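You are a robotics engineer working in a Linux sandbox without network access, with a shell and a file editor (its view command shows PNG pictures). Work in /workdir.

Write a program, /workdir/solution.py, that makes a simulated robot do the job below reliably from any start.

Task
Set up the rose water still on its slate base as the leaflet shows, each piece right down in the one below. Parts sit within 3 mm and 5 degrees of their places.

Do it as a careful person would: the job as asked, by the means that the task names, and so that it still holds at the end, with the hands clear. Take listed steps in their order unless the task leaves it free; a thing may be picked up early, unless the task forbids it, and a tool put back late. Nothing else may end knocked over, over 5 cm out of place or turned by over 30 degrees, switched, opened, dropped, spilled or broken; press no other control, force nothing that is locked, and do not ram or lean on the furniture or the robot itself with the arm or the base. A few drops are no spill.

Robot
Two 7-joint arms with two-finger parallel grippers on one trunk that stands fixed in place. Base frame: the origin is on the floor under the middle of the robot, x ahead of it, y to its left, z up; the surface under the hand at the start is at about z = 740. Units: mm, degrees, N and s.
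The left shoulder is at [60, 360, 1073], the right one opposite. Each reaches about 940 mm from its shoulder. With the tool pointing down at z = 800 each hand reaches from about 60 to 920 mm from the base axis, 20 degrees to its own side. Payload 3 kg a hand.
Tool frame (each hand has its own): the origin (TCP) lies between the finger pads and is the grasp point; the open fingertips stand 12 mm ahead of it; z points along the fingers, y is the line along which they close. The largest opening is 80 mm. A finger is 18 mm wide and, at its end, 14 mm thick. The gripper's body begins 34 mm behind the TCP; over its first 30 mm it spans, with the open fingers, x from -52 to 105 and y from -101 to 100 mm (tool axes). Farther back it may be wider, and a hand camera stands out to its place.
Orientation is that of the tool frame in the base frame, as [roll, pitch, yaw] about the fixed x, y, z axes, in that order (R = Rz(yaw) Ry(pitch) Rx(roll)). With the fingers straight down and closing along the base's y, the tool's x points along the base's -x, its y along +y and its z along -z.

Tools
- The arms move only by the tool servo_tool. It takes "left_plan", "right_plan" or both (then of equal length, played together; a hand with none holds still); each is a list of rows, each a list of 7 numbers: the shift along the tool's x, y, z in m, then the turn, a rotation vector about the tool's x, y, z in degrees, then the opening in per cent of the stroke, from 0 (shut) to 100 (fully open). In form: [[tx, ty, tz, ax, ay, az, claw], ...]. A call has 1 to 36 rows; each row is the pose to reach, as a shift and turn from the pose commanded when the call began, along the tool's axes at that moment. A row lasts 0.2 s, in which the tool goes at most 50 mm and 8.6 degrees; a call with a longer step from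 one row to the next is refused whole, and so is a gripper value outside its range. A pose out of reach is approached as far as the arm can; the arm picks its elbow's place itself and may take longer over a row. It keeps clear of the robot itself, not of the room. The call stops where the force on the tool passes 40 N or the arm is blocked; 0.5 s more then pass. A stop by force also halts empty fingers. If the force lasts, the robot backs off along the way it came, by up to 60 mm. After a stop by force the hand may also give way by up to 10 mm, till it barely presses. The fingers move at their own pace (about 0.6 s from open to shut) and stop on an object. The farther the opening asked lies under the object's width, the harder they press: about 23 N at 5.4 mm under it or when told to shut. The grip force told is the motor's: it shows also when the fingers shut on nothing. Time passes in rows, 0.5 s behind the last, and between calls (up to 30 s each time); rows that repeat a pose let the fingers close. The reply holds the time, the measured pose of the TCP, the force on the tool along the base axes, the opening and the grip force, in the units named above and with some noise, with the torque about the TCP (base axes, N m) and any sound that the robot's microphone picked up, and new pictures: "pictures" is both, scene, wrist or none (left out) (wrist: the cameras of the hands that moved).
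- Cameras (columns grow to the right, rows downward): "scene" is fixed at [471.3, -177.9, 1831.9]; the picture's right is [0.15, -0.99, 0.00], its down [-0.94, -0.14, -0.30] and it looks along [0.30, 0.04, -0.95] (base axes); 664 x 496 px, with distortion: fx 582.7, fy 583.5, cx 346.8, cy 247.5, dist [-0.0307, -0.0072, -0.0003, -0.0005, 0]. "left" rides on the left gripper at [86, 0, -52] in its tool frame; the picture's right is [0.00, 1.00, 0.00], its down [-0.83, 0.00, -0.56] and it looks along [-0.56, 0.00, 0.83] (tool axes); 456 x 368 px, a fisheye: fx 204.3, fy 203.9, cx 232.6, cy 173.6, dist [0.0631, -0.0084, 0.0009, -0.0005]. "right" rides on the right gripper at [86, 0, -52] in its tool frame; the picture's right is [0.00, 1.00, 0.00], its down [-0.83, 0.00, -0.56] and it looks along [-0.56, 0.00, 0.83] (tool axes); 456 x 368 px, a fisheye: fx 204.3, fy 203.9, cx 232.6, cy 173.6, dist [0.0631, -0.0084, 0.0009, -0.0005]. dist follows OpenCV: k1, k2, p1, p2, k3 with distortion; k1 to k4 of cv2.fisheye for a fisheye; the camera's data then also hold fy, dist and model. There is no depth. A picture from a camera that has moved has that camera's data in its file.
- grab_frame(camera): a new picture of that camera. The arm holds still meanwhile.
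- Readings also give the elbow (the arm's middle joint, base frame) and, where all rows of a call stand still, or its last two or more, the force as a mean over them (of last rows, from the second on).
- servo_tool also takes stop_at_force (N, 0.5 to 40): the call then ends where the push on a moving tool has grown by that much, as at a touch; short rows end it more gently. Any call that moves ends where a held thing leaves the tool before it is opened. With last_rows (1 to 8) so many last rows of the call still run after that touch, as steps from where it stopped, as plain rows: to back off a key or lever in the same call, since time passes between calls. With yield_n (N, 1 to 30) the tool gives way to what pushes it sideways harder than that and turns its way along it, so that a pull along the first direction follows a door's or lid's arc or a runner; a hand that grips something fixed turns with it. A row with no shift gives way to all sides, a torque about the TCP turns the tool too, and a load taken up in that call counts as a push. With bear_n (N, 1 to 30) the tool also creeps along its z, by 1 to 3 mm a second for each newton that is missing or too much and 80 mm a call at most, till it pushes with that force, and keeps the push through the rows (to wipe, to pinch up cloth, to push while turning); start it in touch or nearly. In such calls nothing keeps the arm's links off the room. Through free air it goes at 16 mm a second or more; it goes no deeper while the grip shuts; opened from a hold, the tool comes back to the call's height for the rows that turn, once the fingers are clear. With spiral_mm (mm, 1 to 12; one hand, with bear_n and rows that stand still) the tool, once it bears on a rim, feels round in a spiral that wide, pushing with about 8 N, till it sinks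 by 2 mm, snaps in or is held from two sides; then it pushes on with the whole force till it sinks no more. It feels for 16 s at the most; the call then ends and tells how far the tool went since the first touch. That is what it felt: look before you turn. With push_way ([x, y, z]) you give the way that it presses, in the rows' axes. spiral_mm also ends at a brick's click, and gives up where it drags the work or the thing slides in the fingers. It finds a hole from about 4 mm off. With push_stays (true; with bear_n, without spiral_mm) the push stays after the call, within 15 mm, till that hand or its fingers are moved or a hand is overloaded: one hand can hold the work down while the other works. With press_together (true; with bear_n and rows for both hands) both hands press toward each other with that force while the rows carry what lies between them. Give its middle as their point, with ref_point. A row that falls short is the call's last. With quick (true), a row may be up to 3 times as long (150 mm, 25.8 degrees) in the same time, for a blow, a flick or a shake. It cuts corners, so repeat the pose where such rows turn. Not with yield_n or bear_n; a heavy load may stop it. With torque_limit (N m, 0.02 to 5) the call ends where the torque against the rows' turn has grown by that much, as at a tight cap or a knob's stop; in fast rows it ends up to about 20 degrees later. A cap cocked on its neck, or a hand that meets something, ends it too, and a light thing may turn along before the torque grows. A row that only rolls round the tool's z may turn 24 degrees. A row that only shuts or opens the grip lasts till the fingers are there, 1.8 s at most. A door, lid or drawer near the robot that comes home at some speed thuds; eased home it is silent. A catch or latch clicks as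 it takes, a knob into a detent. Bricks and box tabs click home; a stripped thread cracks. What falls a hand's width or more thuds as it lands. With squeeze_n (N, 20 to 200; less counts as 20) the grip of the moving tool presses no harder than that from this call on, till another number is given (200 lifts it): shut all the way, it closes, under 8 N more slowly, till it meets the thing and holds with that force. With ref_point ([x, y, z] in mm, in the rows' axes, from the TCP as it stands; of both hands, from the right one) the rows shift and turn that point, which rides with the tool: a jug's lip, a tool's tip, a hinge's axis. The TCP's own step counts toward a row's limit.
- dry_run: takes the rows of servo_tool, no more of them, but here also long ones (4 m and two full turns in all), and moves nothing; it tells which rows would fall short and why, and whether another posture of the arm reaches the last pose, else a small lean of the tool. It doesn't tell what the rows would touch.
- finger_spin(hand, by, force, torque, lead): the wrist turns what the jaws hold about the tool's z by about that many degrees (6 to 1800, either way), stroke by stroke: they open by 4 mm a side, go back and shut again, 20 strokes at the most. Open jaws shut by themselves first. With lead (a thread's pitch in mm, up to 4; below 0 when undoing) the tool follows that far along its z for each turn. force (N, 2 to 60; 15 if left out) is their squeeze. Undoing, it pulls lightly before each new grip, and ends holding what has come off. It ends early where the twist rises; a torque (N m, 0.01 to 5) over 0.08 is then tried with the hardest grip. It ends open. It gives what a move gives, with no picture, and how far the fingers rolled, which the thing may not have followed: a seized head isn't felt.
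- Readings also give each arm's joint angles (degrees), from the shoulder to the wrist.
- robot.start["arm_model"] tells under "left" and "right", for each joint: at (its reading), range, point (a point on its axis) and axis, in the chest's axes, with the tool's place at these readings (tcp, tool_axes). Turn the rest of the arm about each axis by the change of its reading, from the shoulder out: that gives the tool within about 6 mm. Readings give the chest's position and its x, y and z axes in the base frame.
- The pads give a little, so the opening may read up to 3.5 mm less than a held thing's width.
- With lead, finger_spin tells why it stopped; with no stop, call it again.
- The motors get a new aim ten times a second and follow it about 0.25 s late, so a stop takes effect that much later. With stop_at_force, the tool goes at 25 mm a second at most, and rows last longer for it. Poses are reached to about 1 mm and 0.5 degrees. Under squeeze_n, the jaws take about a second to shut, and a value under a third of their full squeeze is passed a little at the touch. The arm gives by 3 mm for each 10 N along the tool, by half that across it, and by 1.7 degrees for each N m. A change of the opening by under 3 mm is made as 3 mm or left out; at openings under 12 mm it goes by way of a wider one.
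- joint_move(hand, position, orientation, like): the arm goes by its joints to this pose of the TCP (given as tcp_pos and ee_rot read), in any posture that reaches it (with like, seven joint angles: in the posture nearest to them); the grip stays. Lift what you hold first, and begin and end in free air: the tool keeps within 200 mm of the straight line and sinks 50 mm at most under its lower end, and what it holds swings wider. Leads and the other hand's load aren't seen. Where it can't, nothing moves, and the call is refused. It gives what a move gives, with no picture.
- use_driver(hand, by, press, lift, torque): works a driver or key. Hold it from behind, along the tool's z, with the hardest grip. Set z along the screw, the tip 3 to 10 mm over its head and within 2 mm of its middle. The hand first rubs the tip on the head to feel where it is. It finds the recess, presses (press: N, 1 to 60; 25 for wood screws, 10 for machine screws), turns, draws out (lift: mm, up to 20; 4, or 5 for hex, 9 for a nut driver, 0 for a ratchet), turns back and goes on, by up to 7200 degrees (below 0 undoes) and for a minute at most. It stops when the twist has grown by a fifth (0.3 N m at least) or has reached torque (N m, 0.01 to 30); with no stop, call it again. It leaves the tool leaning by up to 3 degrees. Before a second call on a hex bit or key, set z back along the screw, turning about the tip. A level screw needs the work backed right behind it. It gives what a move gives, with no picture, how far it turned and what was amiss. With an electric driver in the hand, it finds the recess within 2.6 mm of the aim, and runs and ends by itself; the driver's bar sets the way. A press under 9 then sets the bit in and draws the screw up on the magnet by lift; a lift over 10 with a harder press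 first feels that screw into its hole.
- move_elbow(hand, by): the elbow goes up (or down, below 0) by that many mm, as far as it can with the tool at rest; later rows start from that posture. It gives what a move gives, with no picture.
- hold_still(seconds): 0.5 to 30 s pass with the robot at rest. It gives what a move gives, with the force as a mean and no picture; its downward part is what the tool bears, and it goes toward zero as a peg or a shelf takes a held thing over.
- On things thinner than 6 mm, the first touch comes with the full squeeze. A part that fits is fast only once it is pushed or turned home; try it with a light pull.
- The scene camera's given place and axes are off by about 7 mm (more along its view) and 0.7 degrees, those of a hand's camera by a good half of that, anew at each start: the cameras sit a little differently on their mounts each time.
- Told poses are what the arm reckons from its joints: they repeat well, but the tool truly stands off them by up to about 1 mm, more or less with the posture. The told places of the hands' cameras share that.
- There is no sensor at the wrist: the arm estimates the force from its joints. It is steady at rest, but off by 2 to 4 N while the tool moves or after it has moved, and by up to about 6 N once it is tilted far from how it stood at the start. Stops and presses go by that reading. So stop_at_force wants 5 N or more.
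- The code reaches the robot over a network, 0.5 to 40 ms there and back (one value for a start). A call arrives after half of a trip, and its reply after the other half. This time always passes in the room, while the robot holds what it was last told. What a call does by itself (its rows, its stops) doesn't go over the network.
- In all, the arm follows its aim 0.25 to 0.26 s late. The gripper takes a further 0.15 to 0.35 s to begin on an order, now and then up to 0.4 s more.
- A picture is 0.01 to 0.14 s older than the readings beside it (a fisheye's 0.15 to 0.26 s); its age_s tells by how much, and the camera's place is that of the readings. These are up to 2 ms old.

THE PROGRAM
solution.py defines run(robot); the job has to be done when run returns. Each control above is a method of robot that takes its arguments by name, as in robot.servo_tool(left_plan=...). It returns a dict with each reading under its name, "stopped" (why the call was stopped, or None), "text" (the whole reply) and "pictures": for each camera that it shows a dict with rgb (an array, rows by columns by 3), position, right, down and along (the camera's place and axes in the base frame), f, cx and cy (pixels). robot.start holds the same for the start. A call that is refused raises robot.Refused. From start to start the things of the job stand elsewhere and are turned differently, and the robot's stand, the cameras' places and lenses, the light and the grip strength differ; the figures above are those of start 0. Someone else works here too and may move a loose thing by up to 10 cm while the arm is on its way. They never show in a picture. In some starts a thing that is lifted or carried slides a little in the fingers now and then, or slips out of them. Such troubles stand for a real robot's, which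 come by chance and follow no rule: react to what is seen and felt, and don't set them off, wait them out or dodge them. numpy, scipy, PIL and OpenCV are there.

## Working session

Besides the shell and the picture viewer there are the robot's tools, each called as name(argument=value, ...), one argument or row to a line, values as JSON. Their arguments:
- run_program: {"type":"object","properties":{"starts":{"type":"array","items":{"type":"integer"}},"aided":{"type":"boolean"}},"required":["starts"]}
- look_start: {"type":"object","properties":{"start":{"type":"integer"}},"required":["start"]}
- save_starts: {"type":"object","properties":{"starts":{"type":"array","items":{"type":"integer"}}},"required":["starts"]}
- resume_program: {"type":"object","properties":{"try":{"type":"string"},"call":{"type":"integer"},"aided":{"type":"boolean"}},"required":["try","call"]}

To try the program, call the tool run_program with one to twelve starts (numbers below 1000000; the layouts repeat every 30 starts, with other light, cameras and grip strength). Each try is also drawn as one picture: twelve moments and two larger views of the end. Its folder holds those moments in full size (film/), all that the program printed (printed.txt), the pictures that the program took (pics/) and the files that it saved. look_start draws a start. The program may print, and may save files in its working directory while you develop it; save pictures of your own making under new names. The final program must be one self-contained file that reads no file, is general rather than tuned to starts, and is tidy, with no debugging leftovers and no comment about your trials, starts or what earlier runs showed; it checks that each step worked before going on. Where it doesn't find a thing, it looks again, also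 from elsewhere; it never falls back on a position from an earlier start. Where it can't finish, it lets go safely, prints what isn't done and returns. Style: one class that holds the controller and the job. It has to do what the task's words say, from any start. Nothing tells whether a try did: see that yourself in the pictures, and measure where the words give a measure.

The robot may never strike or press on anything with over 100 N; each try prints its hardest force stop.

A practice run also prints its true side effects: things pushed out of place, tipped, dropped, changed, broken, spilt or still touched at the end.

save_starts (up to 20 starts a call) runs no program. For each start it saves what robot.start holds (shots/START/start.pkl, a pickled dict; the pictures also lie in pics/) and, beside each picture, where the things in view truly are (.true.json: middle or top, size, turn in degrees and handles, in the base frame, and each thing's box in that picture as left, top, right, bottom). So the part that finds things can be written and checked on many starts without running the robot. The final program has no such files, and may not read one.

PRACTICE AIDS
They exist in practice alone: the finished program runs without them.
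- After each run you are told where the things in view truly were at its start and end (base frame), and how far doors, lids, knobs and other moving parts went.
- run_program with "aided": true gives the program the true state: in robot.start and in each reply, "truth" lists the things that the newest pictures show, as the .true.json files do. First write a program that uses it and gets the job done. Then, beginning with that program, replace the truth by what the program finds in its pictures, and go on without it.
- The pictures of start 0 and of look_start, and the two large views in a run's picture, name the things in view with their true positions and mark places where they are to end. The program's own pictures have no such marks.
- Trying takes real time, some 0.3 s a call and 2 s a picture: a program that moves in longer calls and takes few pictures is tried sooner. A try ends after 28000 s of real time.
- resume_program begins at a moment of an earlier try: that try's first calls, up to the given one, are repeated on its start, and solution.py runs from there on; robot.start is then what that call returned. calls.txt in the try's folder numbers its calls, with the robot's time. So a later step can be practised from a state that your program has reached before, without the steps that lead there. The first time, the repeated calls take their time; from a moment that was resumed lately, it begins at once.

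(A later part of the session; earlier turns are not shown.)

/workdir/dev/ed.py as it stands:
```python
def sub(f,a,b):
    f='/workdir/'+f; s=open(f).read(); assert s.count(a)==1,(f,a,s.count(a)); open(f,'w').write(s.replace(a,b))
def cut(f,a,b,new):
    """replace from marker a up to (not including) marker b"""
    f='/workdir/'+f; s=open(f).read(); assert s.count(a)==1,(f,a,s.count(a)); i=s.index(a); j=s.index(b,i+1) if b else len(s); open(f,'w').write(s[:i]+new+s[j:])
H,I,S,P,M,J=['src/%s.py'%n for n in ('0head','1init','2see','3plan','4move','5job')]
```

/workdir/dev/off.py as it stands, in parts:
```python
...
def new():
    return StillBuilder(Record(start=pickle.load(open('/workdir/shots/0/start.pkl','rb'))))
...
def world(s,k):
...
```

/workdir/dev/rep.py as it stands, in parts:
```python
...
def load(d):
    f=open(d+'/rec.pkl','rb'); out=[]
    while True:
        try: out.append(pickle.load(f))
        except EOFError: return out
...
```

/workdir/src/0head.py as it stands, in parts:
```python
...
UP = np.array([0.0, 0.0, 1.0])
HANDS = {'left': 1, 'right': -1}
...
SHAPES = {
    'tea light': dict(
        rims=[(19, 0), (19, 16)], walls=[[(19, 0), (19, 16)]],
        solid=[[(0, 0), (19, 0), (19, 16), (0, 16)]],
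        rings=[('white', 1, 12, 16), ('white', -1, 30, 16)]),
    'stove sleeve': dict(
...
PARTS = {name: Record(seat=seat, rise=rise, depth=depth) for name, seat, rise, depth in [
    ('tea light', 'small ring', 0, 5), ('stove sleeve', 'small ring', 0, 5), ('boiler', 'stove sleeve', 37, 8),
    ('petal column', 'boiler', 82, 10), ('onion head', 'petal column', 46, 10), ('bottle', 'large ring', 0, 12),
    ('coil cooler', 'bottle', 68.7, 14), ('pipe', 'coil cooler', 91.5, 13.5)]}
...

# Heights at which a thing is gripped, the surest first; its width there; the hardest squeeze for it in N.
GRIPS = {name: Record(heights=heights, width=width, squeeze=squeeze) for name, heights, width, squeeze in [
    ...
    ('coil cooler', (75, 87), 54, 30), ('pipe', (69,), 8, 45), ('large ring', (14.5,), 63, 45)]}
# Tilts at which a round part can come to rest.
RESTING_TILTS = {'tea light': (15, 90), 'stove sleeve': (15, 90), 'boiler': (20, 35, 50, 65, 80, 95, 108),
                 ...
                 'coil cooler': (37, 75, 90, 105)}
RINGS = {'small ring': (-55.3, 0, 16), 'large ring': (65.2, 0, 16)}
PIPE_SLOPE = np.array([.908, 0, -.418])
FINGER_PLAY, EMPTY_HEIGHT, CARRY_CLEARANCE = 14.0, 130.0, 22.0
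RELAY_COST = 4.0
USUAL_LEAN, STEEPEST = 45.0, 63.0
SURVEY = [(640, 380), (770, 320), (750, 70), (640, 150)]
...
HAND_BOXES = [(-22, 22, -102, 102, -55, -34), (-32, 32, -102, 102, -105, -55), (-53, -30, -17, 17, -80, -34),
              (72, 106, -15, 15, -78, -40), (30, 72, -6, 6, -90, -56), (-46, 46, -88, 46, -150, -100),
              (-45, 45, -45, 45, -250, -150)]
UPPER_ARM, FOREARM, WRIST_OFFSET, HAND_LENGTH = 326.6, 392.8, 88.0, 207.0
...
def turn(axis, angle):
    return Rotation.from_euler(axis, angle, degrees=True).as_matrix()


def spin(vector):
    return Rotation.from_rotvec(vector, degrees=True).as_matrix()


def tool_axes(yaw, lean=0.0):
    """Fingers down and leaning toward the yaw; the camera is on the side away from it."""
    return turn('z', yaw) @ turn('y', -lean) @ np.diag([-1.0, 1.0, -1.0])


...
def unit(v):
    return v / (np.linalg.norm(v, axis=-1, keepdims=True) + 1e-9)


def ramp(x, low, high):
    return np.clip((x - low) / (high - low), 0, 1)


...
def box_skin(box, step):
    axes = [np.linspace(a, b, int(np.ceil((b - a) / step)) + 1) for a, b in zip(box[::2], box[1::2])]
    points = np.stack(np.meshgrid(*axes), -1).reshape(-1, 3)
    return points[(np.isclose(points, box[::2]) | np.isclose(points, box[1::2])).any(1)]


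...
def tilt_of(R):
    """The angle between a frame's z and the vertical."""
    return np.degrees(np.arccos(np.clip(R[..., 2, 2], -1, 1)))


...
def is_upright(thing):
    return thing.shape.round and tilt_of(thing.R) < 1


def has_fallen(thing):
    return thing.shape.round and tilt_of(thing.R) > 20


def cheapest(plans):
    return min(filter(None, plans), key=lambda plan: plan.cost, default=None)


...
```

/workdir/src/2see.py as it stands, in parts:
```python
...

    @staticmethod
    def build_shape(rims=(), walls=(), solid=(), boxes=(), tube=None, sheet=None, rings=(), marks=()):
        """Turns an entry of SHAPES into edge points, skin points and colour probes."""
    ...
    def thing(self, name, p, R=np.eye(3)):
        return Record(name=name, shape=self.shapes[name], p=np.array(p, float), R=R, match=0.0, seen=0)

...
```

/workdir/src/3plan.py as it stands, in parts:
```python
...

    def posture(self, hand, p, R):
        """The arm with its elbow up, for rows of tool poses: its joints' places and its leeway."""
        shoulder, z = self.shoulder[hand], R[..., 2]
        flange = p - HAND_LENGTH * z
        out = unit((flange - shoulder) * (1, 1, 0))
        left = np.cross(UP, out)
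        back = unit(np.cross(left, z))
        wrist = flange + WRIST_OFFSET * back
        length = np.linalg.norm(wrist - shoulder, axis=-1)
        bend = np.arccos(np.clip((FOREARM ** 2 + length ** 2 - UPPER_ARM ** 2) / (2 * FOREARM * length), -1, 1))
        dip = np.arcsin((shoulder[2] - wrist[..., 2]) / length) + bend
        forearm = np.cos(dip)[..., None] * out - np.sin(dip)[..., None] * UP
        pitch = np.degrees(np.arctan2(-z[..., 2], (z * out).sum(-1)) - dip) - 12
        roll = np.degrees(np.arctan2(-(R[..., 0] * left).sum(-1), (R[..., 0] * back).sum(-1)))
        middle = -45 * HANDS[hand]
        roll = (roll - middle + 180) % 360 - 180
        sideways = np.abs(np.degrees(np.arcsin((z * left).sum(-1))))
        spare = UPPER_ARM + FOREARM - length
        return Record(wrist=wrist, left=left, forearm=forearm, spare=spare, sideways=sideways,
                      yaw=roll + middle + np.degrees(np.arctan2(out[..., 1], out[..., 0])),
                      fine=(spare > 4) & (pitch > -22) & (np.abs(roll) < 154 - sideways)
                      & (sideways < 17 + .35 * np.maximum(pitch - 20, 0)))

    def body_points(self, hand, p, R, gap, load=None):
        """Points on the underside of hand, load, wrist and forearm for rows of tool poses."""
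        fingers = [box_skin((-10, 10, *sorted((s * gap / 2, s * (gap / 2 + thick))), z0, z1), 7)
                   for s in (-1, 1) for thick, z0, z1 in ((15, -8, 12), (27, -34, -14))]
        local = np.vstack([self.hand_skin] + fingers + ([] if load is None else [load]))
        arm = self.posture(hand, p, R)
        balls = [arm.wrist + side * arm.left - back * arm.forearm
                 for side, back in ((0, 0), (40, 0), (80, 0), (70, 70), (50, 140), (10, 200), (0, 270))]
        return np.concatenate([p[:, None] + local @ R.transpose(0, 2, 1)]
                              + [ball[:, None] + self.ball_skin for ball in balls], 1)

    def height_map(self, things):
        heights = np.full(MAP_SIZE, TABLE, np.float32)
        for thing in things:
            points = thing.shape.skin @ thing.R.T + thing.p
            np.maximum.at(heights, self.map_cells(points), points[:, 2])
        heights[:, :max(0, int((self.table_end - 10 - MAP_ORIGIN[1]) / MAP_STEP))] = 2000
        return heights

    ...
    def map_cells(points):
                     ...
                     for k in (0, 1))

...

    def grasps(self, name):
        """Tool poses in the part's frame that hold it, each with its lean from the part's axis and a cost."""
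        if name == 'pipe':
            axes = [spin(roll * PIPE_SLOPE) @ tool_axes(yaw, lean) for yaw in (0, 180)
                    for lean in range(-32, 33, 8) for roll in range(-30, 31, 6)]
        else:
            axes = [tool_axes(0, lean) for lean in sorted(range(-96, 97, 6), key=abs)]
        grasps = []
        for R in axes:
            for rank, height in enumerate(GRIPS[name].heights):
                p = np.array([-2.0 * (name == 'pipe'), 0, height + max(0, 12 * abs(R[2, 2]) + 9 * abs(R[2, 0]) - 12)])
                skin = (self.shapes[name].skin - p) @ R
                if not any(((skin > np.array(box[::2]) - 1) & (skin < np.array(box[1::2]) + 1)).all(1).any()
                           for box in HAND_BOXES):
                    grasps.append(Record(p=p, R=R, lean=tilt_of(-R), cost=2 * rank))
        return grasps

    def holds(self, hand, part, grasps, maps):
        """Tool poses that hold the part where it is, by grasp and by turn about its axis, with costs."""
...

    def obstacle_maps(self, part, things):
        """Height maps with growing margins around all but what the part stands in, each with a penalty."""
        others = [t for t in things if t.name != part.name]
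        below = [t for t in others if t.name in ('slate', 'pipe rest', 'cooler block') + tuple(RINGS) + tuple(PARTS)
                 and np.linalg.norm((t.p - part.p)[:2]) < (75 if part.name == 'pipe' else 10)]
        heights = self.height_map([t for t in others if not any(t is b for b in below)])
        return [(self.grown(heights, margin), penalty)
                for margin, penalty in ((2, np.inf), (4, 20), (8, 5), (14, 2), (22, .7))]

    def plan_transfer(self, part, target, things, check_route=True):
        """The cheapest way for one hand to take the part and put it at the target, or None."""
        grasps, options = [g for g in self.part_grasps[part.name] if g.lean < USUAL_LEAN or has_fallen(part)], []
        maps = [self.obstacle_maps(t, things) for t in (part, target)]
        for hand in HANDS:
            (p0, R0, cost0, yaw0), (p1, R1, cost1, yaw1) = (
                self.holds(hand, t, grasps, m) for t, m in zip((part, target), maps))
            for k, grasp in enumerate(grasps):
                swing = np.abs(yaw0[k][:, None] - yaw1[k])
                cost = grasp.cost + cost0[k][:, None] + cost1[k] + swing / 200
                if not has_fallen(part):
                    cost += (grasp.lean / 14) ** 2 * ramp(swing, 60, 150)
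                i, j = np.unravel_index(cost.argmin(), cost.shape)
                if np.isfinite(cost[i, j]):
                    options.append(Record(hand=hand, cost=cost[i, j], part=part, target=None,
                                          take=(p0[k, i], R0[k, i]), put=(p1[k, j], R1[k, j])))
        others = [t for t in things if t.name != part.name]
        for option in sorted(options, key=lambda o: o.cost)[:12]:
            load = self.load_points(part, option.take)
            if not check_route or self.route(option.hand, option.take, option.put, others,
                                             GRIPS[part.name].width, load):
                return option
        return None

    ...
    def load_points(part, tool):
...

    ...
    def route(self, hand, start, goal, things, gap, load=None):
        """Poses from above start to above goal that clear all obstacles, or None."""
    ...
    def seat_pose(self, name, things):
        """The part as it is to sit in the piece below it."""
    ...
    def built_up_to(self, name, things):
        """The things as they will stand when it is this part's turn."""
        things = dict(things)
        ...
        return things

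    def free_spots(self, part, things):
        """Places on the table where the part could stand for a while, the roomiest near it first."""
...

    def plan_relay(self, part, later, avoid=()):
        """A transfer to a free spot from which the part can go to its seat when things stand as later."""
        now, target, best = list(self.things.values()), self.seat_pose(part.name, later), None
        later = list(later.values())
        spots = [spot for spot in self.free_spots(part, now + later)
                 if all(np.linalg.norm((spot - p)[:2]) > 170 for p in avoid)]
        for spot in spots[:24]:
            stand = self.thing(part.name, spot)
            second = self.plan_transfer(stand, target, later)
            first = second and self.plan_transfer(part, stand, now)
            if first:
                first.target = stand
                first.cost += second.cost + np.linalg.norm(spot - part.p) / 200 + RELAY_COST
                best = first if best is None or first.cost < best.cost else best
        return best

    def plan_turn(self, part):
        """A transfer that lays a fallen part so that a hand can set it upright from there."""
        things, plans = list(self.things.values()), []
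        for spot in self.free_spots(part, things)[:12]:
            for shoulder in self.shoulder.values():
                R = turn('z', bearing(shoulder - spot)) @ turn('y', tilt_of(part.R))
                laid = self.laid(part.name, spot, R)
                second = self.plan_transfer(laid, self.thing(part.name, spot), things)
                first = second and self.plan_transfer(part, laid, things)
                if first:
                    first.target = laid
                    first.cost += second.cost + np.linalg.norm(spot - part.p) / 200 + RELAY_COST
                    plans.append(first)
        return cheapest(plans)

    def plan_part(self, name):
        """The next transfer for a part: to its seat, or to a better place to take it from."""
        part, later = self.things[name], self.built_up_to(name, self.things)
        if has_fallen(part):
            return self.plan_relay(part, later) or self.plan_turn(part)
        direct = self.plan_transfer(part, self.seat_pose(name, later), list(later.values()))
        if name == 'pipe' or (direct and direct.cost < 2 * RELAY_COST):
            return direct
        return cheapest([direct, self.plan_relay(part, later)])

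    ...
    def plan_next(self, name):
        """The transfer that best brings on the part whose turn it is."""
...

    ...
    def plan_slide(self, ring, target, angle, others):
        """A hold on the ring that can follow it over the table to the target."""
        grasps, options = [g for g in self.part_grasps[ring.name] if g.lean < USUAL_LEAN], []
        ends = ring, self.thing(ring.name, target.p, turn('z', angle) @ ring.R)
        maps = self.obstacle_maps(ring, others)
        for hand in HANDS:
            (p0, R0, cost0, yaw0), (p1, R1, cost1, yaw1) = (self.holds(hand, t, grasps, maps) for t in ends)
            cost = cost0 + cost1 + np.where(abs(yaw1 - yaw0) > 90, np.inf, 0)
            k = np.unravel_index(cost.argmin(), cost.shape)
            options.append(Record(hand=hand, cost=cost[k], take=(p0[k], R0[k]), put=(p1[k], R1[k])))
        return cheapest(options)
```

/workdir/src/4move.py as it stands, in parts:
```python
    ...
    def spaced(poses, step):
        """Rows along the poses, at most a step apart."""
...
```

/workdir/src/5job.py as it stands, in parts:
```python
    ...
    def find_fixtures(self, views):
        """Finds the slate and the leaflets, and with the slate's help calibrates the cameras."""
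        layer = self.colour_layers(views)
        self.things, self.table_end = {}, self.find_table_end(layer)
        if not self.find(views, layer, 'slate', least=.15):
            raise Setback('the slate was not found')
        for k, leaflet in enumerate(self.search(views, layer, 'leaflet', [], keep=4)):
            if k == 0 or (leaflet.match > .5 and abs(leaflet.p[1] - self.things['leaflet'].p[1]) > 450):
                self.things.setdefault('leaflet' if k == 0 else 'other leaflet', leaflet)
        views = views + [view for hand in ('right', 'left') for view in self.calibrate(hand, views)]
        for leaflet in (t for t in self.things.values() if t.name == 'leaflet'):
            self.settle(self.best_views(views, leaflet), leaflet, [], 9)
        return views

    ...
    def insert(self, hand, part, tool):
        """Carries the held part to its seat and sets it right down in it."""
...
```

run_program(
  starts=[0],
  aided=true,
)

```text
start 0: the program ran to its end; ended at 107 s after 73 calls; force stops 0; side effects: none; picture: runs/019_start0/film.png
truly, at the start (base frame, mm): slate base middle [863.0, -39.0, 754.0], turned -170.0 degrees; tea light middle [636.0, -148.0, 748.0], turned -158.0 degrees; stove sleeve middle [747.0, 160.0, 762.0], turned 144.0 degrees; copper boiler middle [627.0, 76.0, 786.0], turned 87.0 degrees; petal column middle [639.0, 222.0, 768.0], turned 140.0 degrees; onion head middle [842.0, 280.0, 770.0], turned 29.0 degrees; rose water bottle middle [614.0, -402.0, 782.0], turned -39.0 degrees; coil cooler middle [719.0, -178.0, 792.0], turned -118.0 degrees; swan neck pipe middle [780.0, -368.0, 802.0], turned -96.0 degrees; cooler block middle [630.0, -285.0, 753.0], turned -90.0 degrees; name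 plate middle [660.0, 400.0, 765.0], turned -90.0 degrees; plate block middle [660.0, 400.0, 750.0], turned -90.0 degrees; pipe rest middle [780.0, -368.0, 777.0], turned -96.0 degrees; rose head middle [651.0, 506.0, 788.0], turned -50.0 degrees
truly, at the end (base frame, mm): slate base middle [863.0, -39.0, 754.0], turned -170.0 degrees; tea light middle [636.0, -148.0, 748.0], turned -158.0 degrees; stove sleeve middle [747.0, 160.0, 762.0], turned 144.0 degrees; copper boiler middle [651.0, -21.0, 786.0], turned 87.0 degrees; petal column middle [639.0, 222.0, 768.0], turned 140.0 degrees; onion head middle [842.0, 280.0, 770.0], turned 29.0 degrees; rose water bottle middle [614.0, -402.0, 782.0], turned -39.0 degrees; coil cooler middle [719.0, -178.0, 792.0], turned -118.0 degrees; swan neck pipe middle [780.0, -368.0, 802.0], turned -96.0 degrees; cooler block middle [630.0, -285.0, 753.0], turned -90.0 degrees; name plate middle [660.0, 400.0, 765.0], turned -90.0 degrees; plate block middle [660.0, 400.0, 750.0], turned -90.0 degrees; pipe rest middle [780.0, -368.0, 777.0], turned -96.0 degrees
[[-164, 164], [-99, 99], [-164, 164], [6, 174], [-164, 164], [-33, 179], [-209, 119]]
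850 25  | 15(15) e1/0 j3 -2 j5 -21 j6 37 j7 13 el1171 | 25(25) e0/0 j3 -9 j5 -28 j6 39 j7 18 el1166 | 35(35) e0/0 j3 -15 j5 -34 j6 42 j7 22 el1156 | 45(45) e1/0 j3 -21 j5 -39 j6 46 j7 24 el1141
850 25  | -15(15) e1/0 j3 21 j5 -2 j6 35 j7 -3 el1167 | -25(25) e1/0 j3 28 j5 4 j6 37 j7 -8 el1156 | -35(35) e1/0 j3 34 j5 10 j6 39 j7 -12 el1144 | -45(45) e1/1 j3 41 j5 15 j6 42 j7 -16 el1127
750 10  | 15(15) e1/0 j3 -0 j5 -22 j6 44 j7 16 el1242 | 25(26) e1/0 j3 -6 j5 -29 j6 47 j7 22 el1237 | 35(36) e1/1 j3 -11 j5 -36 j6 51 j7 28 el1228 | 45(46) e1/0 j3 -15 j5 -42 j6 57 j7 31 el1211
750 10  | -15(15) e0/0 j3 19 j5 3 j6 42 j7 -5 el1237 | -25(26) e1/0 j3 26 j5 10 j6 43 j7 -12 el1229 | -35(36) e1/0 j3 31 j5 16 j6 47 j7 -17 el1213 | -45(46) e1/0 j3 36 j5 22 j6 51 j7 -22 el1196
750 35  | 15(15) e1/0 j3 -22 j5 -19 j6 3 j7 20 el1254 | 25(24) e0/0 j3 -37 j5 -22 j6 5 j7 26 el1240 | 35(33) e1/0 j3 -47 j5 -25 j6 7 j7 31 el1219 | 45(43) e0/0 j3 -54 j5 -27 j6 11 j7 34 el1194
750 35  | -15(15) e0/0 j3 28 j5 -10 j6 2 j7 2 el1245 | -25(24) e0/0 j3 41 j5 -8 j6 4 j7 -3 el1223 | -35(33) e1/0 j3 52 j5 -6 j6 6 j7 -8 el1191 | -45(43) e0/0 j3 60 j5 -5 j6 9 j7 -11 el1157
620 0  | 15(15) e1/0 j3 2 j5 -23 j6 44 j7 20 el1312 | 25(25) e1/0 j3 -2 j5 -33 j6 49 j7 29 el1307 | 35(34) e1/0 j3 -5 j5 -41 j6 54 j7 36 el1299 | 45(43) e1/0 j3 -8 j5 -46 j6 62 j7 40 el1288
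620 0  | -15(15) e1/0 j3 19 j5 8 j6 42 j7 -10 el1309 | -25(25) e1/0 j3 24 j5 18 j6 44 j7 -19 el1302 | -35(34) e1/0 j3 28 j5 25 j6 49 j7 -26 el1290 | -45(43) e0/0 j3 32 j5 31 j6 54 j7 -32 el1275
620 35  | 15(15) e1/0 j3 -38 j5 -1 j6 -13 j7 8 el1301 | 25(25) e1/0 j3 -50 j5 4 j6 -11 j7 8 el1275 | 35(35) e0/0 j3 -59 j5 7 j6 -7 j7 9 el1235 | 45(44) e1/1 j3 -64 j5 9 j6 -3 j7 12 el1184
620 35  | -15(15) e0/1 j3 29 j5 -28 j6 -12 j7 18 el1301 | -25(25) e0/0 j3 44 j5 -33 j6 -11 j7 18 el1271 | -35(35) e0/0 j3 55 j5 -36 j6 -6 j7 16 el1222 | -45(44) e0/0 j3 62 j5 -37 j6 -1 j7 12 el1165
620 -30  | 15(11) e0/0 j3 8 j5 -16 j6 89 j7 14 el1231 | 25(18) e1/0 j3 5 j5 -22 j6 91 j7 20 el1225 | 35(25) e2/0 j3 2 j5 -27 j6 95 j7 25 el1213 | 45(31) e1/1 j3 -0 j5 -31 j6 100 j7 30 el1196
620 -30  | -15(11) e1/0 j3 16 j5 1 j6 87 j7 -5 el1231 | -25(18) e1/0 j3 19 j5 6 j6 89 j7 -12 el1219 | -35(25) e1/0 j3 21 j5 11 j6 92 j7 -16 el1207 | -45(31) e0/0 j3 24 j5 15 j6 95 j7 -22 el1189
```

```bash
cd /workdir/dev; cat > kin.py <<'E'
from off import *
st0=pickle.load(open('/workdir/shots/0/start.pkl','rb')); chest=np.array(st0['chest position'])
def fk(h,q):
    m=st0['arm_model'][h]; R=np.eye(3); t=np.zeros(3); pts=[];axs=[]
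    for a0,p,ax,a in zip(m['at'],m['point'],m['axis'],q):
        p=R@np.array(p)+t; ax=unit(R@np.array(ax)); pts.append(p+chest); axs.append(ax)
        Q=spin(ax*(a-a0)); R=Q@R; t=Q@(t-p)+p
    return R@np.array(m['tcp'])+t+chest,R@np.array(m['tool_axes']).T,np.array(pts),np.array(axs)
def ik(h,q,poses,k=0,q0=None):
    q=np.array(q,float)
    for p,R in poses:
        for _ in range(3):
            P,Q,pts,axs=fk(h,q); J=np.r_[np.cross(axs,P-pts).T/1000,axs.T]
            e=np.r_[(p-P)/1000,Rot.from_matrix(R@Q.T).as_rotvec()]; Ji=np.linalg.pinv(J,1e-4)
            q+=np.degrees(Ji@e)
    return q
if __name__=='__main__':
    s=new(); h='left'; m=st0['arm_model'][h]; print(np.array(m['point'])+chest,np.array(m['axis']),m['tool_axes'],m['tcp'])
    for rad,z,out in ((850,900,25),(750,880,10),(750,880,35),(620,870,0),(620,870,35),(620,870,-30)):
        yaw=-30; p=s.shoulder[h]*(1,1,0)+turn('z',yaw)[:,0]*rad+z*UP; R0=tool_axes(yaw,out)
        q=np.array([-30,10,0,110,0,60,0.]); q=ik(h,q,s.spaced([fk(h,q)[:2],(p,R0)],10))
        for sg in (1,-1):
            line=''
            for side in (25,45):
                R=spin(sg*side*turn('z',yaw)[:,0])@R0; j=ik(h,q,s.spaced([(p,R0),(p,R)],6))
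                line+=' | j3 %.0f j5 %.0f j6 %.0f j7 %.0f'%(j[2],j[4],j[5],j[6])
            print(rad,out,q.round(0),line)
E
python3 kin.py
```

```text
[[  60.2  360.  1072.8]
 [  60.2  360.  1072.8]
 [   9.8  373.6 1384.5]
 [  86.   345.1 1398. ]
 [ 429.9  219.4 1255.9]
 [ 429.9  219.4 1255.9]
 [ 512.6  189.6 1148.9]] [[ 0.    0.   -1.  ]
 [ 0.26  0.97  0.  ]
 [ 0.16 -0.04 -0.99]
 [ 0.35  0.94  0.02]
 [-0.79  0.28  0.55]
 [ 0.34  0.94  0.  ]
 [ 0.   -0.    1.  ]] [[-1.0, 0.0007, 0.0], [0.0007, 1.0, 0.0001], [0.0, 0.0001, -1.0]] [512.4, 189.6, -23.9]
850 25 [ 20.  59.  16.  63. -21.  36.  10.]  | j3 -1 j5 -37 j6 41 j7 21 | j3 -12 j5 -48 j6 49 j7 27
850 25 [ 20.  59.  16.  63. -21.  36.  10.]  | j3 35 j5 -5 j6 37 j7 -3 | j3 48 j5 5 j6 41 j7 -12
750 10 [ 14.  45.  20.  85. -20.  43.  11.]  | j3 5 j5 -39 j6 50 j7 26 | j3 -3 j5 -52 j6 61 j7 35
750 10 [ 14.  45.  20.  85. -20.  43.  11.]  | j3 36 j5 -2 j6 43 j7 -5 | j3 47 j5 9 j6 49 j7 -15
750 35 [ 24.  40.   4. 103. -20.   2.  16.]  | j3 -34 j5 -31 j6 6 j7 33 | j3 -52 j5 -37 j6 13 j7 41
750 35 [ 24.  40.   4. 103. -20.   2.  16.]  | j3 42 j5 -13 j6 4 j7 2 | j3 60 j5 -11 j6 9 j7 -6
620 0 [  8.  30.  24. 111. -17.  42.  11.]  | j3 12 j5 -40 j6 52 j7 33 | j3 6 j5 -54 j6 66 j7 44
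620 0 [  8.  30.  24. 111. -17.  42.  11.]  | j3 38 j5 5 j6 43 j7 -11 | j3 47 j5 17 j6 50 j7 -24
620 35 [ 30.  27.   0. 133.   0. -14.  -0.]  | j3 -47 j5 20 j6 -10 j7 -6 | j3 -62 j5 25 j6 -3 j7 -2
620 35 [ 30.  27.   0. 133.   0. -14.  -0.]  | j3 47 j5 -20 j6 -11 j7 6 | j3 62 j5 -25 j6 -3 j7 2
620 -30 [ 13.  48.  24.  78. -15.  88.   9.]  | j3 16 j5 -29 j6 94 j7 24 | j3 10 j5 -38 j6 102 j7 33
620 -30 [ 13.  48.  24.  78. -15.  88.   9.]  | j3 31 j5 -2 j6 89 j7 -6 | j3 36 j5 6 j6 94 j7 -17
```

```bash
cd /workdir/dev; cat > t2.py <<'E'
from kin import *
s=new(); h='left'
for rad,z in ((880,800),(760,800),(620,800),(500,800)):
  for out in (-50,-25,0,20,40,55):
    yaw=0; p=s.shoulder[h]*(1,1,0)+turn('z',yaw)[:,0]*rad+z*UP; R0=tool_axes(yaw,out)
    a=s.posture(h,p,R0)
    if a.spare<0: continue
    q=np.array([0,10,0,110,0,60,0.]); q=ik(h,q,s.spaced([fk(h,q)[:2],(p,R0)],10))
    line=''
    for side in (0,20,45):
        R=spin(side*unit(R0[:,0]))@R0; j=ik(h,q,s.spaced([(p,R0),(p,R)],6)) if side else q
        P,Q,pts,axs=fk(h,j); a=s.posture(h,p,R); zt=R[:,2]
        back=unit(np.cross(a.left,zt)); n=np.cross(zt,back); b=unit(pts[5]-(p-207*zt))
        line+=' | s%.0f psi %.0f dw %.0f roll %.0f j6 %.0f sp %.0f fa %.0f fine %d'%(a.sideways*np.sign(zt@a.left),np.degrees(np.arctan2(b@n,b@back)),np.linalg.norm(pts[5]-a.wrist),j[6],j[5],a.spare,np.degrees(np.arccos(abs(axs[4]@a.forearm))),a.fine)
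    print(rad,out,line)
E
python3 t2.py 2>&1 | grep -v Warn
```

```text
880 40  | s0 psi 0 dw 0 roll 0 j6 12 sp 19 fa 12 fine 1 | s-23 psi -25 dw 38 roll -29 j6 20 sp 7 fa 17 fine 0 | s-51 psi -44 dw 76 roll 5341 j6 -3531 sp -33 fa 9 fine 0
880 55  | s0 psi 0 dw 0 roll 0 j6 -9 sp 22 fa 12 fine 1 | s-25 psi -27 dw 41 roll -31 j6 4 sp 8 fa 24 fine 0 | s-54 psi -53 dw 80 roll -64 j6 46 sp -38 fa 13 fine 0
760 0  | s0 psi -0 dw 0 roll 0 j6 54 sp 44 fa 12 fine 1 | s-20 psi -7 dw 10 roll -12 j6 57 sp 40 fa 13 fine 1 | s-44 psi -8 dw 12 roll -23 j6 68 sp 23 fa 14 fine 0
760 20  | s0 psi -0 dw 0 roll 0 j6 20 sp 103 fa 12 fine 1 | s-22 psi -16 dw 24 roll -22 j6 25 sp 95 fa 17 fine 0 | s-48 psi -23 dw 35 roll -39 j6 42 sp 65 fa 22 fine 0
760 40  | s0 psi -0 dw 0 roll 0 j6 -11 sp 134 fa 12 fine 1 | s-24 psi -10 dw 15 roll -15 j6 -2 sp 123 fa 25 fine 0 | s-52 psi -23 dw 35 roll -39 j6 24 sp 82 fa 39 fine 0
760 55  | s0 psi -0 dw 0 roll 0 j6 -32 sp 134 fa 12 fine 0 | s-25 psi 13 dw 20 roll 9 j6 -22 sp 120 fa 20 fine 0 | s-55 psi -23 dw 34 roll -35 j6 25 sp 74 fa 50 fine 0
620 -25  | s0 psi -0 dw 0 roll 0 j6 72 sp 90 fa 12 fine 1 | s-17 psi -2 dw 3 roll -8 j6 73 sp 90 fa 12 fine 1 | s-39 psi -2 dw 3 roll -16 j6 77 sp 88 fa 13 fine 0
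620 0  | s0 psi -0 dw 0 roll 0 j6 34 sp 183 fa 12 fine 1 | s-20 psi -13 dw 20 roll -20 j6 37 sp 178 fa 14 fine 1 | s-43 psi -19 dw 29 roll -37 j6 50 sp 158 fa 17 fine 0
620 20  | s0 psi -0 dw 0 roll 0 j6 2 sp 240 fa 12 fine 1 | s-22 psi -14 dw 21 roll -21 j6 7 sp 231 fa 22 fine 0 | s-48 psi -17 dw 27 roll -38 j6 25 sp 199 fa 36 fine 0
620 40  | s0 psi -0 dw 0 roll 0 j6 -29 sp 266 fa 12 fine 0 | s-25 psi 16 dw 25 roll 9 j6 -22 sp 254 fa 19 fine 0 | s-53 psi 3 dw 4 roll -17 j6 18 sp 213 fa 56 fine 0
620 55  | s0 psi -0 dw 0 roll 0 j6 -51 sp 260 fa 12 fine 0 | s-27 psi 20 dw 30 roll 14 j6 -49 sp 246 fa 11 fine 0 | s-57 psi 67 dw 98 roll 50 j6 -54 sp 202 fa 6 fine 0
500 -50  | s0 psi -0 dw 0 roll 0 j6 92 sp 113 fa 12 fine 1 | s-15 psi 1 dw 2 roll -3 j6 91 sp 116 fa 12 fine 1 | s-34 psi 3 dw 5 roll -7 j6 91 sp 129 fa 13 fine 1
500 -25  | s0 psi -0 dw 0 roll 0 j6 58 sp 209 fa 12 fine 1 | s-17 psi -7 dw 10 roll -13 j6 60 sp 208 fa 12 fine 1 | s-38 psi -10 dw 16 roll -27 j6 68 sp 202 fa 12 fine 0
500 0  | s0 psi -0 dw 0 roll 0 j6 21 sp 302 fa 12 fine 1 | s-20 psi -21 dw 32 roll -29 j6 27 sp 296 fa 14 fine 0 | s-43 psi -27 dw 42 roll -50 j6 44 sp 271 fa 16 fine 0
500 20  | s0 psi 0 dw 0 roll 0 j6 -11 sp 356 fa 12 fine 1 | s-23 psi 4 dw 6 roll -5 j6 -4 sp 346 fa 24 fine 0 | s-48 psi 4 dw 6 roll -22 j6 18 sp 311 fa 47 fine 0
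500 40  | s0 psi 0 dw 0 roll 0 j6 -44 sp 375 fa 12 fine 0 | s-27 psi 24 dw 36 roll 15 j6 -41 sp 362 fa 12 fine 0 | s-55 psi 79 dw 112 roll 52 j6 -46 sp 323 fa 9 fine 0
500 55  | s0 psi 0 dw 0 roll 0 j6 -67 sp 360 fa 12 fine 0 | s-29 psi 16 dw 25 roll 8 j6 -66 sp 346 fa 11 fine 0 | s-60 psi 53 dw 79 roll 29 j6 -68 sp 307 fa 6 fine 0
```

```bash
cd /workdir; cp -r src /tmp/src_018; cat > /tmp/e.py <<'E'
import sys; sys.path.insert(0,'/workdir/dev')
from ed import *
cut(H,"# Heights at which a thing is gripped","# Tilts at which","""# Heights and widths at which a thing is gripped, the surest first; further ones for a thing that has fallen or is
# hemmed in; the hardest squeeze for it in N.
GRIPS = {name: Record(usual=usual, further=further, squeeze=squeeze) for name, usual, further, squeeze in [
    ('tea light', [(18.5, 38)], [(8, 38)], 20),
    ('stove sleeve', [(23, 58), (32, 58)], [(42, 58), (13, 58)], 30),
    ('boiler', [(85.5, 59)], [(91, 59)], 35),
    ('petal column', [(33, 59), (50, 59)], [(16, 59)], 30),
    ('onion head', [(59, 17)], [(17, 59)], 30),
    ('bottle', [(54, 54)], [(34, 54), (78, 26)], 30),
    ('coil cooler', [(75, 54), (87, 54)], [(52, 54), (102, 17), (22, 54)], 30),
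    ('pipe', [(69, 8)], [], 45),
    ('large ring', [(14.5, 63)], [], 45)]}
# Tilts from which a part that is let go settles upright.
SETTLING_TILTS = {'tea light': 35, 'stove sleeve': 26, 'boiler': 10, 'petal column': 20, 'onion head': 26,
                  'bottle': 14, 'coil cooler': 0}
""")
cut(P,"    def posture","    def height_map",'''    def posture(self, hand, p, R):
        """The arm with its elbow up, for rows of tool poses: its joints' places and its leeway."""
        shoulder, z = self.shoulder[hand], R[..., 2]
        flange = p - HAND_LENGTH * z
        out = unit((flange - shoulder) * (1, 1, 0))
        left = np.cross(UP, out)
        aside = (z * left).sum(-1, keepdims=True)
        back = unit(np.cross(left, z))
        offset = unit(back + .45 * aside * np.cross(z, back))
        wrist = flange + WRIST_OFFSET * offset
        length = np.linalg.norm(wrist - shoulder, axis=-1)
        bend = np.arccos(np.clip((FOREARM ** 2 + length ** 2 - UPPER_ARM ** 2) / (2 * FOREARM * length), -1, 1))
        dip = np.arcsin((shoulder[2] - wrist[..., 2]) / length) + bend
        forearm = np.cos(dip)[..., None] * out - np.sin(dip)[..., None] * UP
        pitch = np.degrees(np.arctan2(-z[..., 2], (z * out).sum(-1)) - dip) - 12
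        roll = np.degrees(np.arctan2(-(R[..., 0] * left).sum(-1), (R[..., 0] * back).sum(-1)))
        middle = -45 * HANDS[hand]
        roll = (roll - middle + 180) % 360 - 180
        sideways = np.abs(np.degrees(np.arcsin(aside[..., 0])))
        spare = UPPER_ARM + FOREARM - length
        return Record(wrist=wrist, hinge=np.cross(z, offset), forearm=forearm, spare=spare, sideways=sideways,
                      elbow=wrist - FOREARM * forearm - 280 * aside * left,
                      yaw=roll + middle + np.degrees(np.arctan2(out[..., 1], out[..., 0])),
                      fine=(spare > 4 + .3 * np.maximum(sideways - 17, 0)) & (pitch > -22)
                      & (np.abs(roll) < 154 - sideways) & (sideways < MOST_SIDEWAYS))

    @staticmethod
    def finger_boxes(gap):
        return [(-10, 10, *sorted((side * gap / 2, side * (gap / 2 + thick))), z0, z1)
                for side in (-1, 1) for thick, z0, z1 in ((15, -8, 12), (27, -34, -14))]

    def body_points(self, hand, p, R, gap, load=None):
        """Points on the underside of hand, load, wrist, forearm and elbow for rows of tool poses."""
        fingers = [box_skin(box, 7) for box in self.finger_boxes(gap)]
        local = np.vstack([self.hand_skin] + fingers + ([] if load is None else [load]))
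        arm = self.posture(hand, p, R)
        balls = [arm.wrist + side * arm.hinge - back * arm.forearm
                 for side, back in ((0, 0), (40, 0), (80, 0), (70, 70), (50, 140), (10, 200), (0, 270))]
        return np.concatenate([p[:, None] + local @ R.transpose(0, 2, 1)]
                              + [ball[:, None] + self.ball_skin for ball in balls + [arm.elbow]], 1)

''')
sub(H,"USUAL_LEAN, STEEPEST = 45.0, 63.0","USUAL_LEAN, STEEPEST, MOST_SIDEWAYS, MOST_ROLL = 45.0, 63.0, 44.0, 21.0")
cut(P,"    def grasps","    def obstacle_maps",'''    def fouls(self, name, p, R, boxes):
        """Tells whether boxes of a tool at that pose in a thing's frame touch the thing."""
        skin = (self.shapes[name].skin - p) @ R
        return any(((skin > np.array(box[::2]) - 1) & (skin < np.array(box[1::2]) + 1)).all(1).any() for box in boxes)

    def grasps(self, name):
        """Tool poses in the part's frame that hold it, each with its width, its lean from the axis and a cost."""
        if name == 'pipe':
            axes = [spin(roll * PIPE_SLOPE) @ tool_axes(yaw, lean) for yaw in (0, 180)
                    for lean in range(-32, 33, 8) for roll in range(-30, 31, 6)]
        else:
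            axes = [tool_axes(0, lean) for lean in sorted(range(-174, 181, 6), key=abs)]
        grasps = []
        for rank, (height, width) in enumerate(GRIPS[name].usual + GRIPS[name].further):
            usual = rank < len(GRIPS[name].usual)
            for R in axes:
                rise = max(0, 12 * abs(R[2, 2]) + 9 * abs(R[2, 0]) - 12)
                p, lean = np.array([-2.0 * (name == 'pipe'), 0, height + rise * usual]), tilt_of(-R)
                if not self.fouls(name, p, R, HAND_BOXES + ([] if usual else self.finger_boxes(width + 6))):
                    grasps.append(Record(p=p, R=R, width=width, lean=lean, cost=2 * rank,
                                         usual=usual and lean < USUAL_LEAN))
        return grasps

    def eased(self, name, grasp):
        """The grasp as it stands when the part is let go while still tipped on the edge of its foot."""
        side = np.sign(grasp.R[0, 2])
        edge = np.array([side * SHAPES[name]['rims'][0][0], 0, 0])
        for tilt in np.linspace(np.clip(grasp.lean - 24, 0, SETTLING_TILTS[name]), 0, 3):
            tip = turn('y', side * tilt)
            p, R = edge + tip @ (grasp.p - edge), tip @ grasp.R
            if not self.fouls(name, p, R, HAND_BOXES + self.finger_boxes(grasp.width + FINGER_PLAY - 4)):
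                break
        return Record(p=p, R=R, width=grasp.width)

    def holds(self, hand, part, grasps, maps):
        """Tool poses that hold the part where it is, by grasp and by turn about its axis, with costs."""
        turns = np.array([part.R @ turn('z', a) for a in (range(0, 360, 12) if part.shape.round else (0,))])
        p, R = part.p + np.array([turns @ g.p for g in grasps]), np.array([turns @ g.R for g in grasps])
        low, high = self.posture(hand, p, R), self.posture(hand, p + 60 * UP, R)
        cost = 3 * ramp(np.minimum(low.spare, high.spare), 25, 0) ** 2 + (low.sideways / 14) ** 2
        cost += (tilt_of(-R) / 20) ** 2 + .3 * ramp(np.abs(low.yaw + 45 * HANDS[hand]), 60, 160)
        cost[~(low.fine & high.fine & (tilt_of(-R) < STEEPEST))] = np.inf
        if part.shape.round:
            cost[np.abs(R[..., 2, 1]) > np.sin(np.radians(MOST_ROLL))] = np.inf
        widths = np.array([[g.width] for g in grasps])
        for width in set(widths.ravel()):
            fine = np.isfinite(cost) & (widths == width)
            points = self.body_points(hand, p[fine], R[fine], width + FINGER_PLAY)
            cells = self.map_cells(points)
            for heights, penalty in maps:
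                cost[fine] += np.where((points[..., 2] < heights[cells]).any(1), penalty, 0)
        return p, R, cost, low.yaw

''')
cut(P,"    def plan_transfer","    @staticmethod\n    def load_points",'''    def takes(self, part, things, any_grasp=False):
        """For each hand that can get at the part: the grasps that it can use, and their holds."""
        grasps, maps, takes = self.part_grasps[part.name], self.obstacle_maps(part, things), {}
        grasps = [g for g in grasps if g.usual or any_grasp]
        for hand in HANDS:
            holds = self.holds(hand, part, grasps, maps)
            usable = np.flatnonzero(np.isfinite(holds[2]).any(1))
            if len(usable):
                takes[hand] = [grasps[k] for k in usable], [values[usable] for values in holds]
        return takes

    def plan_transfer(self, part, target, things, check_route=True, takes=None):
        """The cheapest way for one hand to take the part and put it at the target, or None."""
        maps, options = self.obstacle_maps(target, things), []
        righting = has_fallen(part) and is_upright(target)
        for hand, (grasps, (p0, R0, cost0, yaw0)) in (self.takes(part, things) if takes is None else takes).items():
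            p1, R1, cost1, yaw1 = self.holds(hand, target, [g.eased if righting else g for g in grasps], maps)
            for k, grasp in enumerate(grasps):
                swing = np.abs(yaw0[k][:, None] - yaw1[k])
                cost = grasp.cost + cost0[k][:, None] + cost1[k] + swing / 200
                if not has_fallen(part):
                    cost += (grasp.lean / 14) ** 2 * ramp(swing, 60, 150)
                i, j = np.unravel_index(cost.argmin(), cost.shape)
                if np.isfinite(cost[i, j]):
                    options.append(Record(hand=hand, cost=cost[i, j], part=part, target=None, width=grasp.width,
                                          take=(p0[k, i], R0[k, i]), put=(p1[k, j], R1[k, j])))
        others = [t for t in things if t.name != part.name]
        for option in sorted(options, key=lambda o: o.cost)[:12]:
            load = self.load_points(part, option.take)
            if not check_route or self.route(option.hand, option.take, option.put, others, option.width, load):
                return option
        return None

''')
sub(P,"""        return grasps

    def eased""","""        for grasp in grasps if name in SETTLING_TILTS else ():
            grasp.eased = self.eased(name, grasp)
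        return grasps

    def eased""")
cut(P,"    def plan_relay","    def plan_part",'''    def plan_relay(self, part, later, avoid=()):
        """A transfer to a free spot from which the part can go to its seat when things stand as later."""
        now, target, plans = list(self.things.values()), self.seat_pose(part.name, later), []
        later, takes = list(later.values()), self.takes(part, now, any_grasp=True)
        spots = [spot for spot in self.free_spots(part, now + later)
                 if all(np.linalg.norm((spot - p)[:2]) > 170 for p in avoid)]
        for spot in spots[:24] if takes else ():
            stand = self.thing(part.name, spot)
            second = self.plan_transfer(stand, target, later)
            first = second and self.plan_transfer(part, stand, now, takes=takes)
            if first:
                first.target = stand
                first.cost += second.cost + np.linalg.norm(spot - part.p) / 200 + RELAY_COST
                plans.append(first)
            if len(plans) > 9:
                break
        return cheapest(plans)

    def plan_turn(self, part):
        """A transfer that lays a fallen part so that a hand can set it upright from there."""
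        things, plans = list(self.things.values()), []
        takes = self.takes(part, things, any_grasp=True)
        for spot in self.free_spots(part, things)[:8] if takes else ():
            for yaw in range(0, 360, 60):
                laid = self.laid(part.name, spot, turn('z', yaw) @ turn('y', LYING_TILTS[part.name]))
                first = self.plan_transfer(part, laid, things, takes=takes)
                second = first and self.plan_transfer(laid, self.thing(part.name, spot), things,
                                                      takes=self.takes(laid, things, any_grasp=True))
                if second:
                    first.target = laid
                    first.cost += second.cost + np.linalg.norm(spot - part.p) / 200 + RELAY_COST
                    plans.append(first)
            if len(plans) > 5:
                break
        return cheapest(plans)

''')
sub(H,"RINGS = {","LYING_TILTS = {'tea light': 90, 'stove sleeve': 90, 'boiler': 105, 'petal column': 90, 'onion head': 122,\n               'bottle': 90, 'coil cooler': 90}\nRINGS = {")
sub(P,"""        grasps, options = [g for g in self.part_grasps[ring.name] if g.lean < USUAL_LEAN], []""","""        grasps, options = [g for g in self.part_grasps[ring.name] if g.usual], []""")
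sub(P,"options.append(Record(hand=hand, cost=cost[k], take=(p0[k], R0[k]), put=(p1[k], R1[k])))","options.append(Record(hand=hand, cost=cost[k], part=ring, width=grasps[0].width,\n                                  take=(p0[k], R0[k]), put=(p1[k], R1[k])))")
E
python3 /tmp/e.py; grep -n "width" src/5job.py; grep -h "fallen" runs/01[6-8]*/log.txt | grep -v "m0.[0-4]" | head -20
```

```text
164:        self.opening[hand] = min(80.0, GRIPS[part.name].width + FINGER_PLAY)
202:        if abs(self.gap(hand) - grip.width + 1) > 4:
203:            self.set_jaws(hand, grip.width + FINGER_PLAY + 6)
210:        width, self.held = self.gap(hand), None
211:        self.set_jaws(hand, width + FINGER_PLAY + 1)
238/88  410s coil c fallen [845.3 -494.9 746.2] m0.52 axis [40.7 6.2 39.9]
171/65  294s onion  fallen [768.1 110.1 777.3] m0.77 axis [23.8 -42.5 -30.2]
```

```bash
cd /workdir/dev; cat > mc.py <<'E'
from off import *
s=new(); rng=np.random.default_rng(int(sys.argv[1])); N=int(sys.argv[2]); out=[]
names=list(PARTS)[:7]
while len(out)<N:
    k=int(rng.integers(30)); name=names[len(out)%7]; W=world(s,k); W['other leaflet']=s.thing('leaflet',[990,W['leaflet'].p[1]-780,740],turn('z',-90))
    W=s.built_up_to(name,W); s.things=W; s.seated=set(names[:names.index(name)])
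    seat=s.seat_pose(name,W); others=[t for t in W.values() if t.name!=name]; H=s.height_map(others)
    H=cv2.dilate(H,np.ones((2,2)))
    tilt=LYING_TILTS[name] if name=='coil cooler' or rng.random()<.7 else 0
    for _ in range(50):
        a=rng.uniform(0,360); pos=seat.p+turn('z',a)[:,0]*rng.uniform(40,150); R=turn('z',rng.uniform(0,360))@turn('y',tilt)
        part=s.laid(name,pos,R,H); flat=s.laid(name,pos,R); lift=part.p[2]-flat.p[2]
        if (lift<.5 or (abs(lift-16)<1 and H[s.map_cells(pos)]>750)) and pos[0]<905: break
    else: continue
    W[name]=part; t=time.time(); chain=''
    for step in range(5):
        plan=s.plan_next(name)
        if not plan: chain+=' NONE'; break
        chain+=' %s%s(%.0f w%d l%.0f/%.0f s%.0f/%.0f)'%(plan.part.name[:3],'>seat' if not plan.target else '>lay' if has_fallen(plan.target) else '>stand',plan.cost,plan.width,tilt_of(-plan.take[1]),tilt_of(-plan.put[1]),s.posture(plan.hand,*plan.take).sideways,s.posture(plan.hand,*plan.put).sideways)
        if not plan.target: break
        s.seated.discard(plan.part.name); W[plan.part.name]=plan.target
        if plan.part.name==name and is_upright(plan.target): break
    out.append(chain); print(k,name[:6],tilt,pos[:2].round(),'d',(pos-seat.p)[:2].round(),'%.0fs'%(time.time()-t),chain,flush=True)
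print('fail',sum('NONE' in c for c in out),'of',N)
E
(OMP_NUM_THREADS=1 timeout 500 python3 mc.py 1 28 > /tmp/mc1.txt 2>&1 &  OMP_NUM_THREADS=1 timeout 500 python3 mc.py 2 28 > /tmp/mc2.txt 2>&1; wait); cat /tmp/mc1.txt /tmp/mc2.txt | cut -c1-150
```

```text
14 tea li 0 [839. 226.] d [ 89. 114.] 0s  tea>seat(6 w38 l18/18 s14/3)
Traceback (most recent call last):
  File "/workdir/dev/mc.py", line 5, in <module>
    k=int(rng.integers(30)); name=names[len(out)%7]; W=world(s,k); W['other leaflet']=s.thing('leaflet',[990,W['leaflet'].p[1]-780,740],turn('z',-90))
                                                                                                             ~^^^^^^^^^^^
KeyError: 'leaflet'
Traceback (most recent call last):
  File "/workdir/dev/mc.py", line 5, in <module>
    k=int(rng.integers(30)); name=names[len(out)%7]; W=world(s,k); W['other leaflet']=s.thing('leaflet',[990,W['leaflet'].p[1]-780,740],turn('z',-90))
                                                                                                             ~^^^^^^^^^^^
KeyError: 'leaflet'
```

```bash
cd /workdir/dev; python3 - <<'E'
import pickle,glob
for f in sorted(glob.glob('/workdir/runs/018*/world.pkl')+glob.glob('/workdir/runs/01[45]*/world.pkl')):
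    W,e=pickle.load(open(f,'rb')); print(f[14:26],e,[(k,W[k][1][:2].round().tolist()) for k in ('leaflet','other leaflet','glass dome','rose') if k in W])
import json; L=json.load(open('/workdir/layouts.json')); print([k for k in L if 'leaflet' in L[k]])
E
```

```text
014_start0/w -680.0 [('leaflet', [897.0, -397.0]), ('other leaflet', [951.0, 526.0]), ('glass dome', [801.0, 457.0]), ('rose', [657.0, 504.0])]
014_start1/w -676.0 [('leaflet', [1018.0, -185.0]), ('other leaflet', [947.0, 512.0]), ('glass dome', [800.0, 555.0]), ('rose', [644.0, 608.0])]
014_start2/w -632.0 [('leaflet', [954.0, -96.0]), ('other leaflet', [950.0, 679.0]), ('glass dome', [802.0, 607.0]), ('rose', [656.0, 646.0])]
014_start3/w -584.0 [('leaflet', [855.0, -245.0]), ('glass dome', [798.0, 656.0]), ('rose', [637.0, 689.0])]
014_start4/w -576.0 [('leaflet', [856.0, -62.0]), ('other leaflet', [947.0, 726.0]), ('glass dome', [801.0, 655.0]), ('rose', [637.0, 683.0])]
014_start5/w -576.0 [('leaflet', [963.0, -181.0]), ('glass dome', [800.0, 655.0]), ('rose', [637.0, 683.0])]
014_start6/w -680.0 [('leaflet', [947.0, 523.0]), ('other leaflet', [970.0, -419.0]), ('glass dome', [800.0, 454.0]), ('rose', [657.0, 500.0])]
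014_start9/w -680.0 [('leaflet', [978.0, -193.0]), ('other leaflet', [948.0, 512.0]), ('glass dome', [800.0, 554.0]), ('rose', [644.0, 604.0])]
015_start11/ -680.0 [('leaflet', [864.0, -328.0]), ('other leaflet', [944.0, 626.0]), ('glass dome', [797.0, 555.0]), ('rose', [638.0, 600.0])]
015_start12/ -576.0 [('leaflet', [971.0, -40.0]), ('glass dome', [801.0, 655.0]), ('rose', [639.0, 686.0])]
015_start13/ -576.0 [('leaflet', [969.0, -203.0]), ('glass dome', [801.0, 658.0]), ('rose', [635.0, 676.0])]
015_start8/w -676.0 [('leaflet', [962.0, -327.0]), ('other leaflet', [953.0, 628.0]), ('glass dome', [801.0, 558.0]), ('rose', [656.0, 603.0])]
018_start0/w -680.0 [('leaflet', [896.0, -397.0]), ('other leaflet', [950.0, 526.0]), ('glass dome', [801.0, 456.0]), ('rose', [658.0, 499.0])]
018_start14/ -628.0 [('leaflet', [875.0, -242.0]), ('other leaflet', [948.0, 674.0]), ('glass dome', [804.0, 608.0]), ('rose', [658.0, 648.0])]
018_start15/ -676.0 [('leaflet', [943.0, 623.0]), ('other leaflet', [859.0, -391.0]), ('glass dome', [803.0, 557.0]), ('rose', [647.0, 605.0])]
018_start16/ -680.0 [('leaflet', [948.0, 525.0]), ('other leaflet', [994.0, -255.0]), ('glass dome', [801.0, 456.0]), ('rose', [659.0, 501.0])]
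018_start17/ -680.0 [('leaflet', [930.0, -348.0]), ('other leaflet', [946.0, 524.0]), ('glass dome', [799.0, 454.0]), ('rose', [655.0, 501.0])]
018_start18/ -680.0 [('leaflet', [950.0, 526.0]), ('other leaflet', [927.0, -403.0]), ('glass dome', [802.0, 457.0]), ('rose', [658.0, 508.0])]
018_start19/ -580.0 [('leaflet', [876.0, -205.0]), ('glass dome', [800.0, 656.0]), ('rose', [639.0, 687.0])]
018_start4/w -576.0 [('leaflet', [856.0, -64.0]), ('other leaflet', [950.0, 727.0]), ('glass dome', [802.0, 656.0]), ('rose', [638.0, 683.0])]
['3', '7', '14', '19', '21']
```

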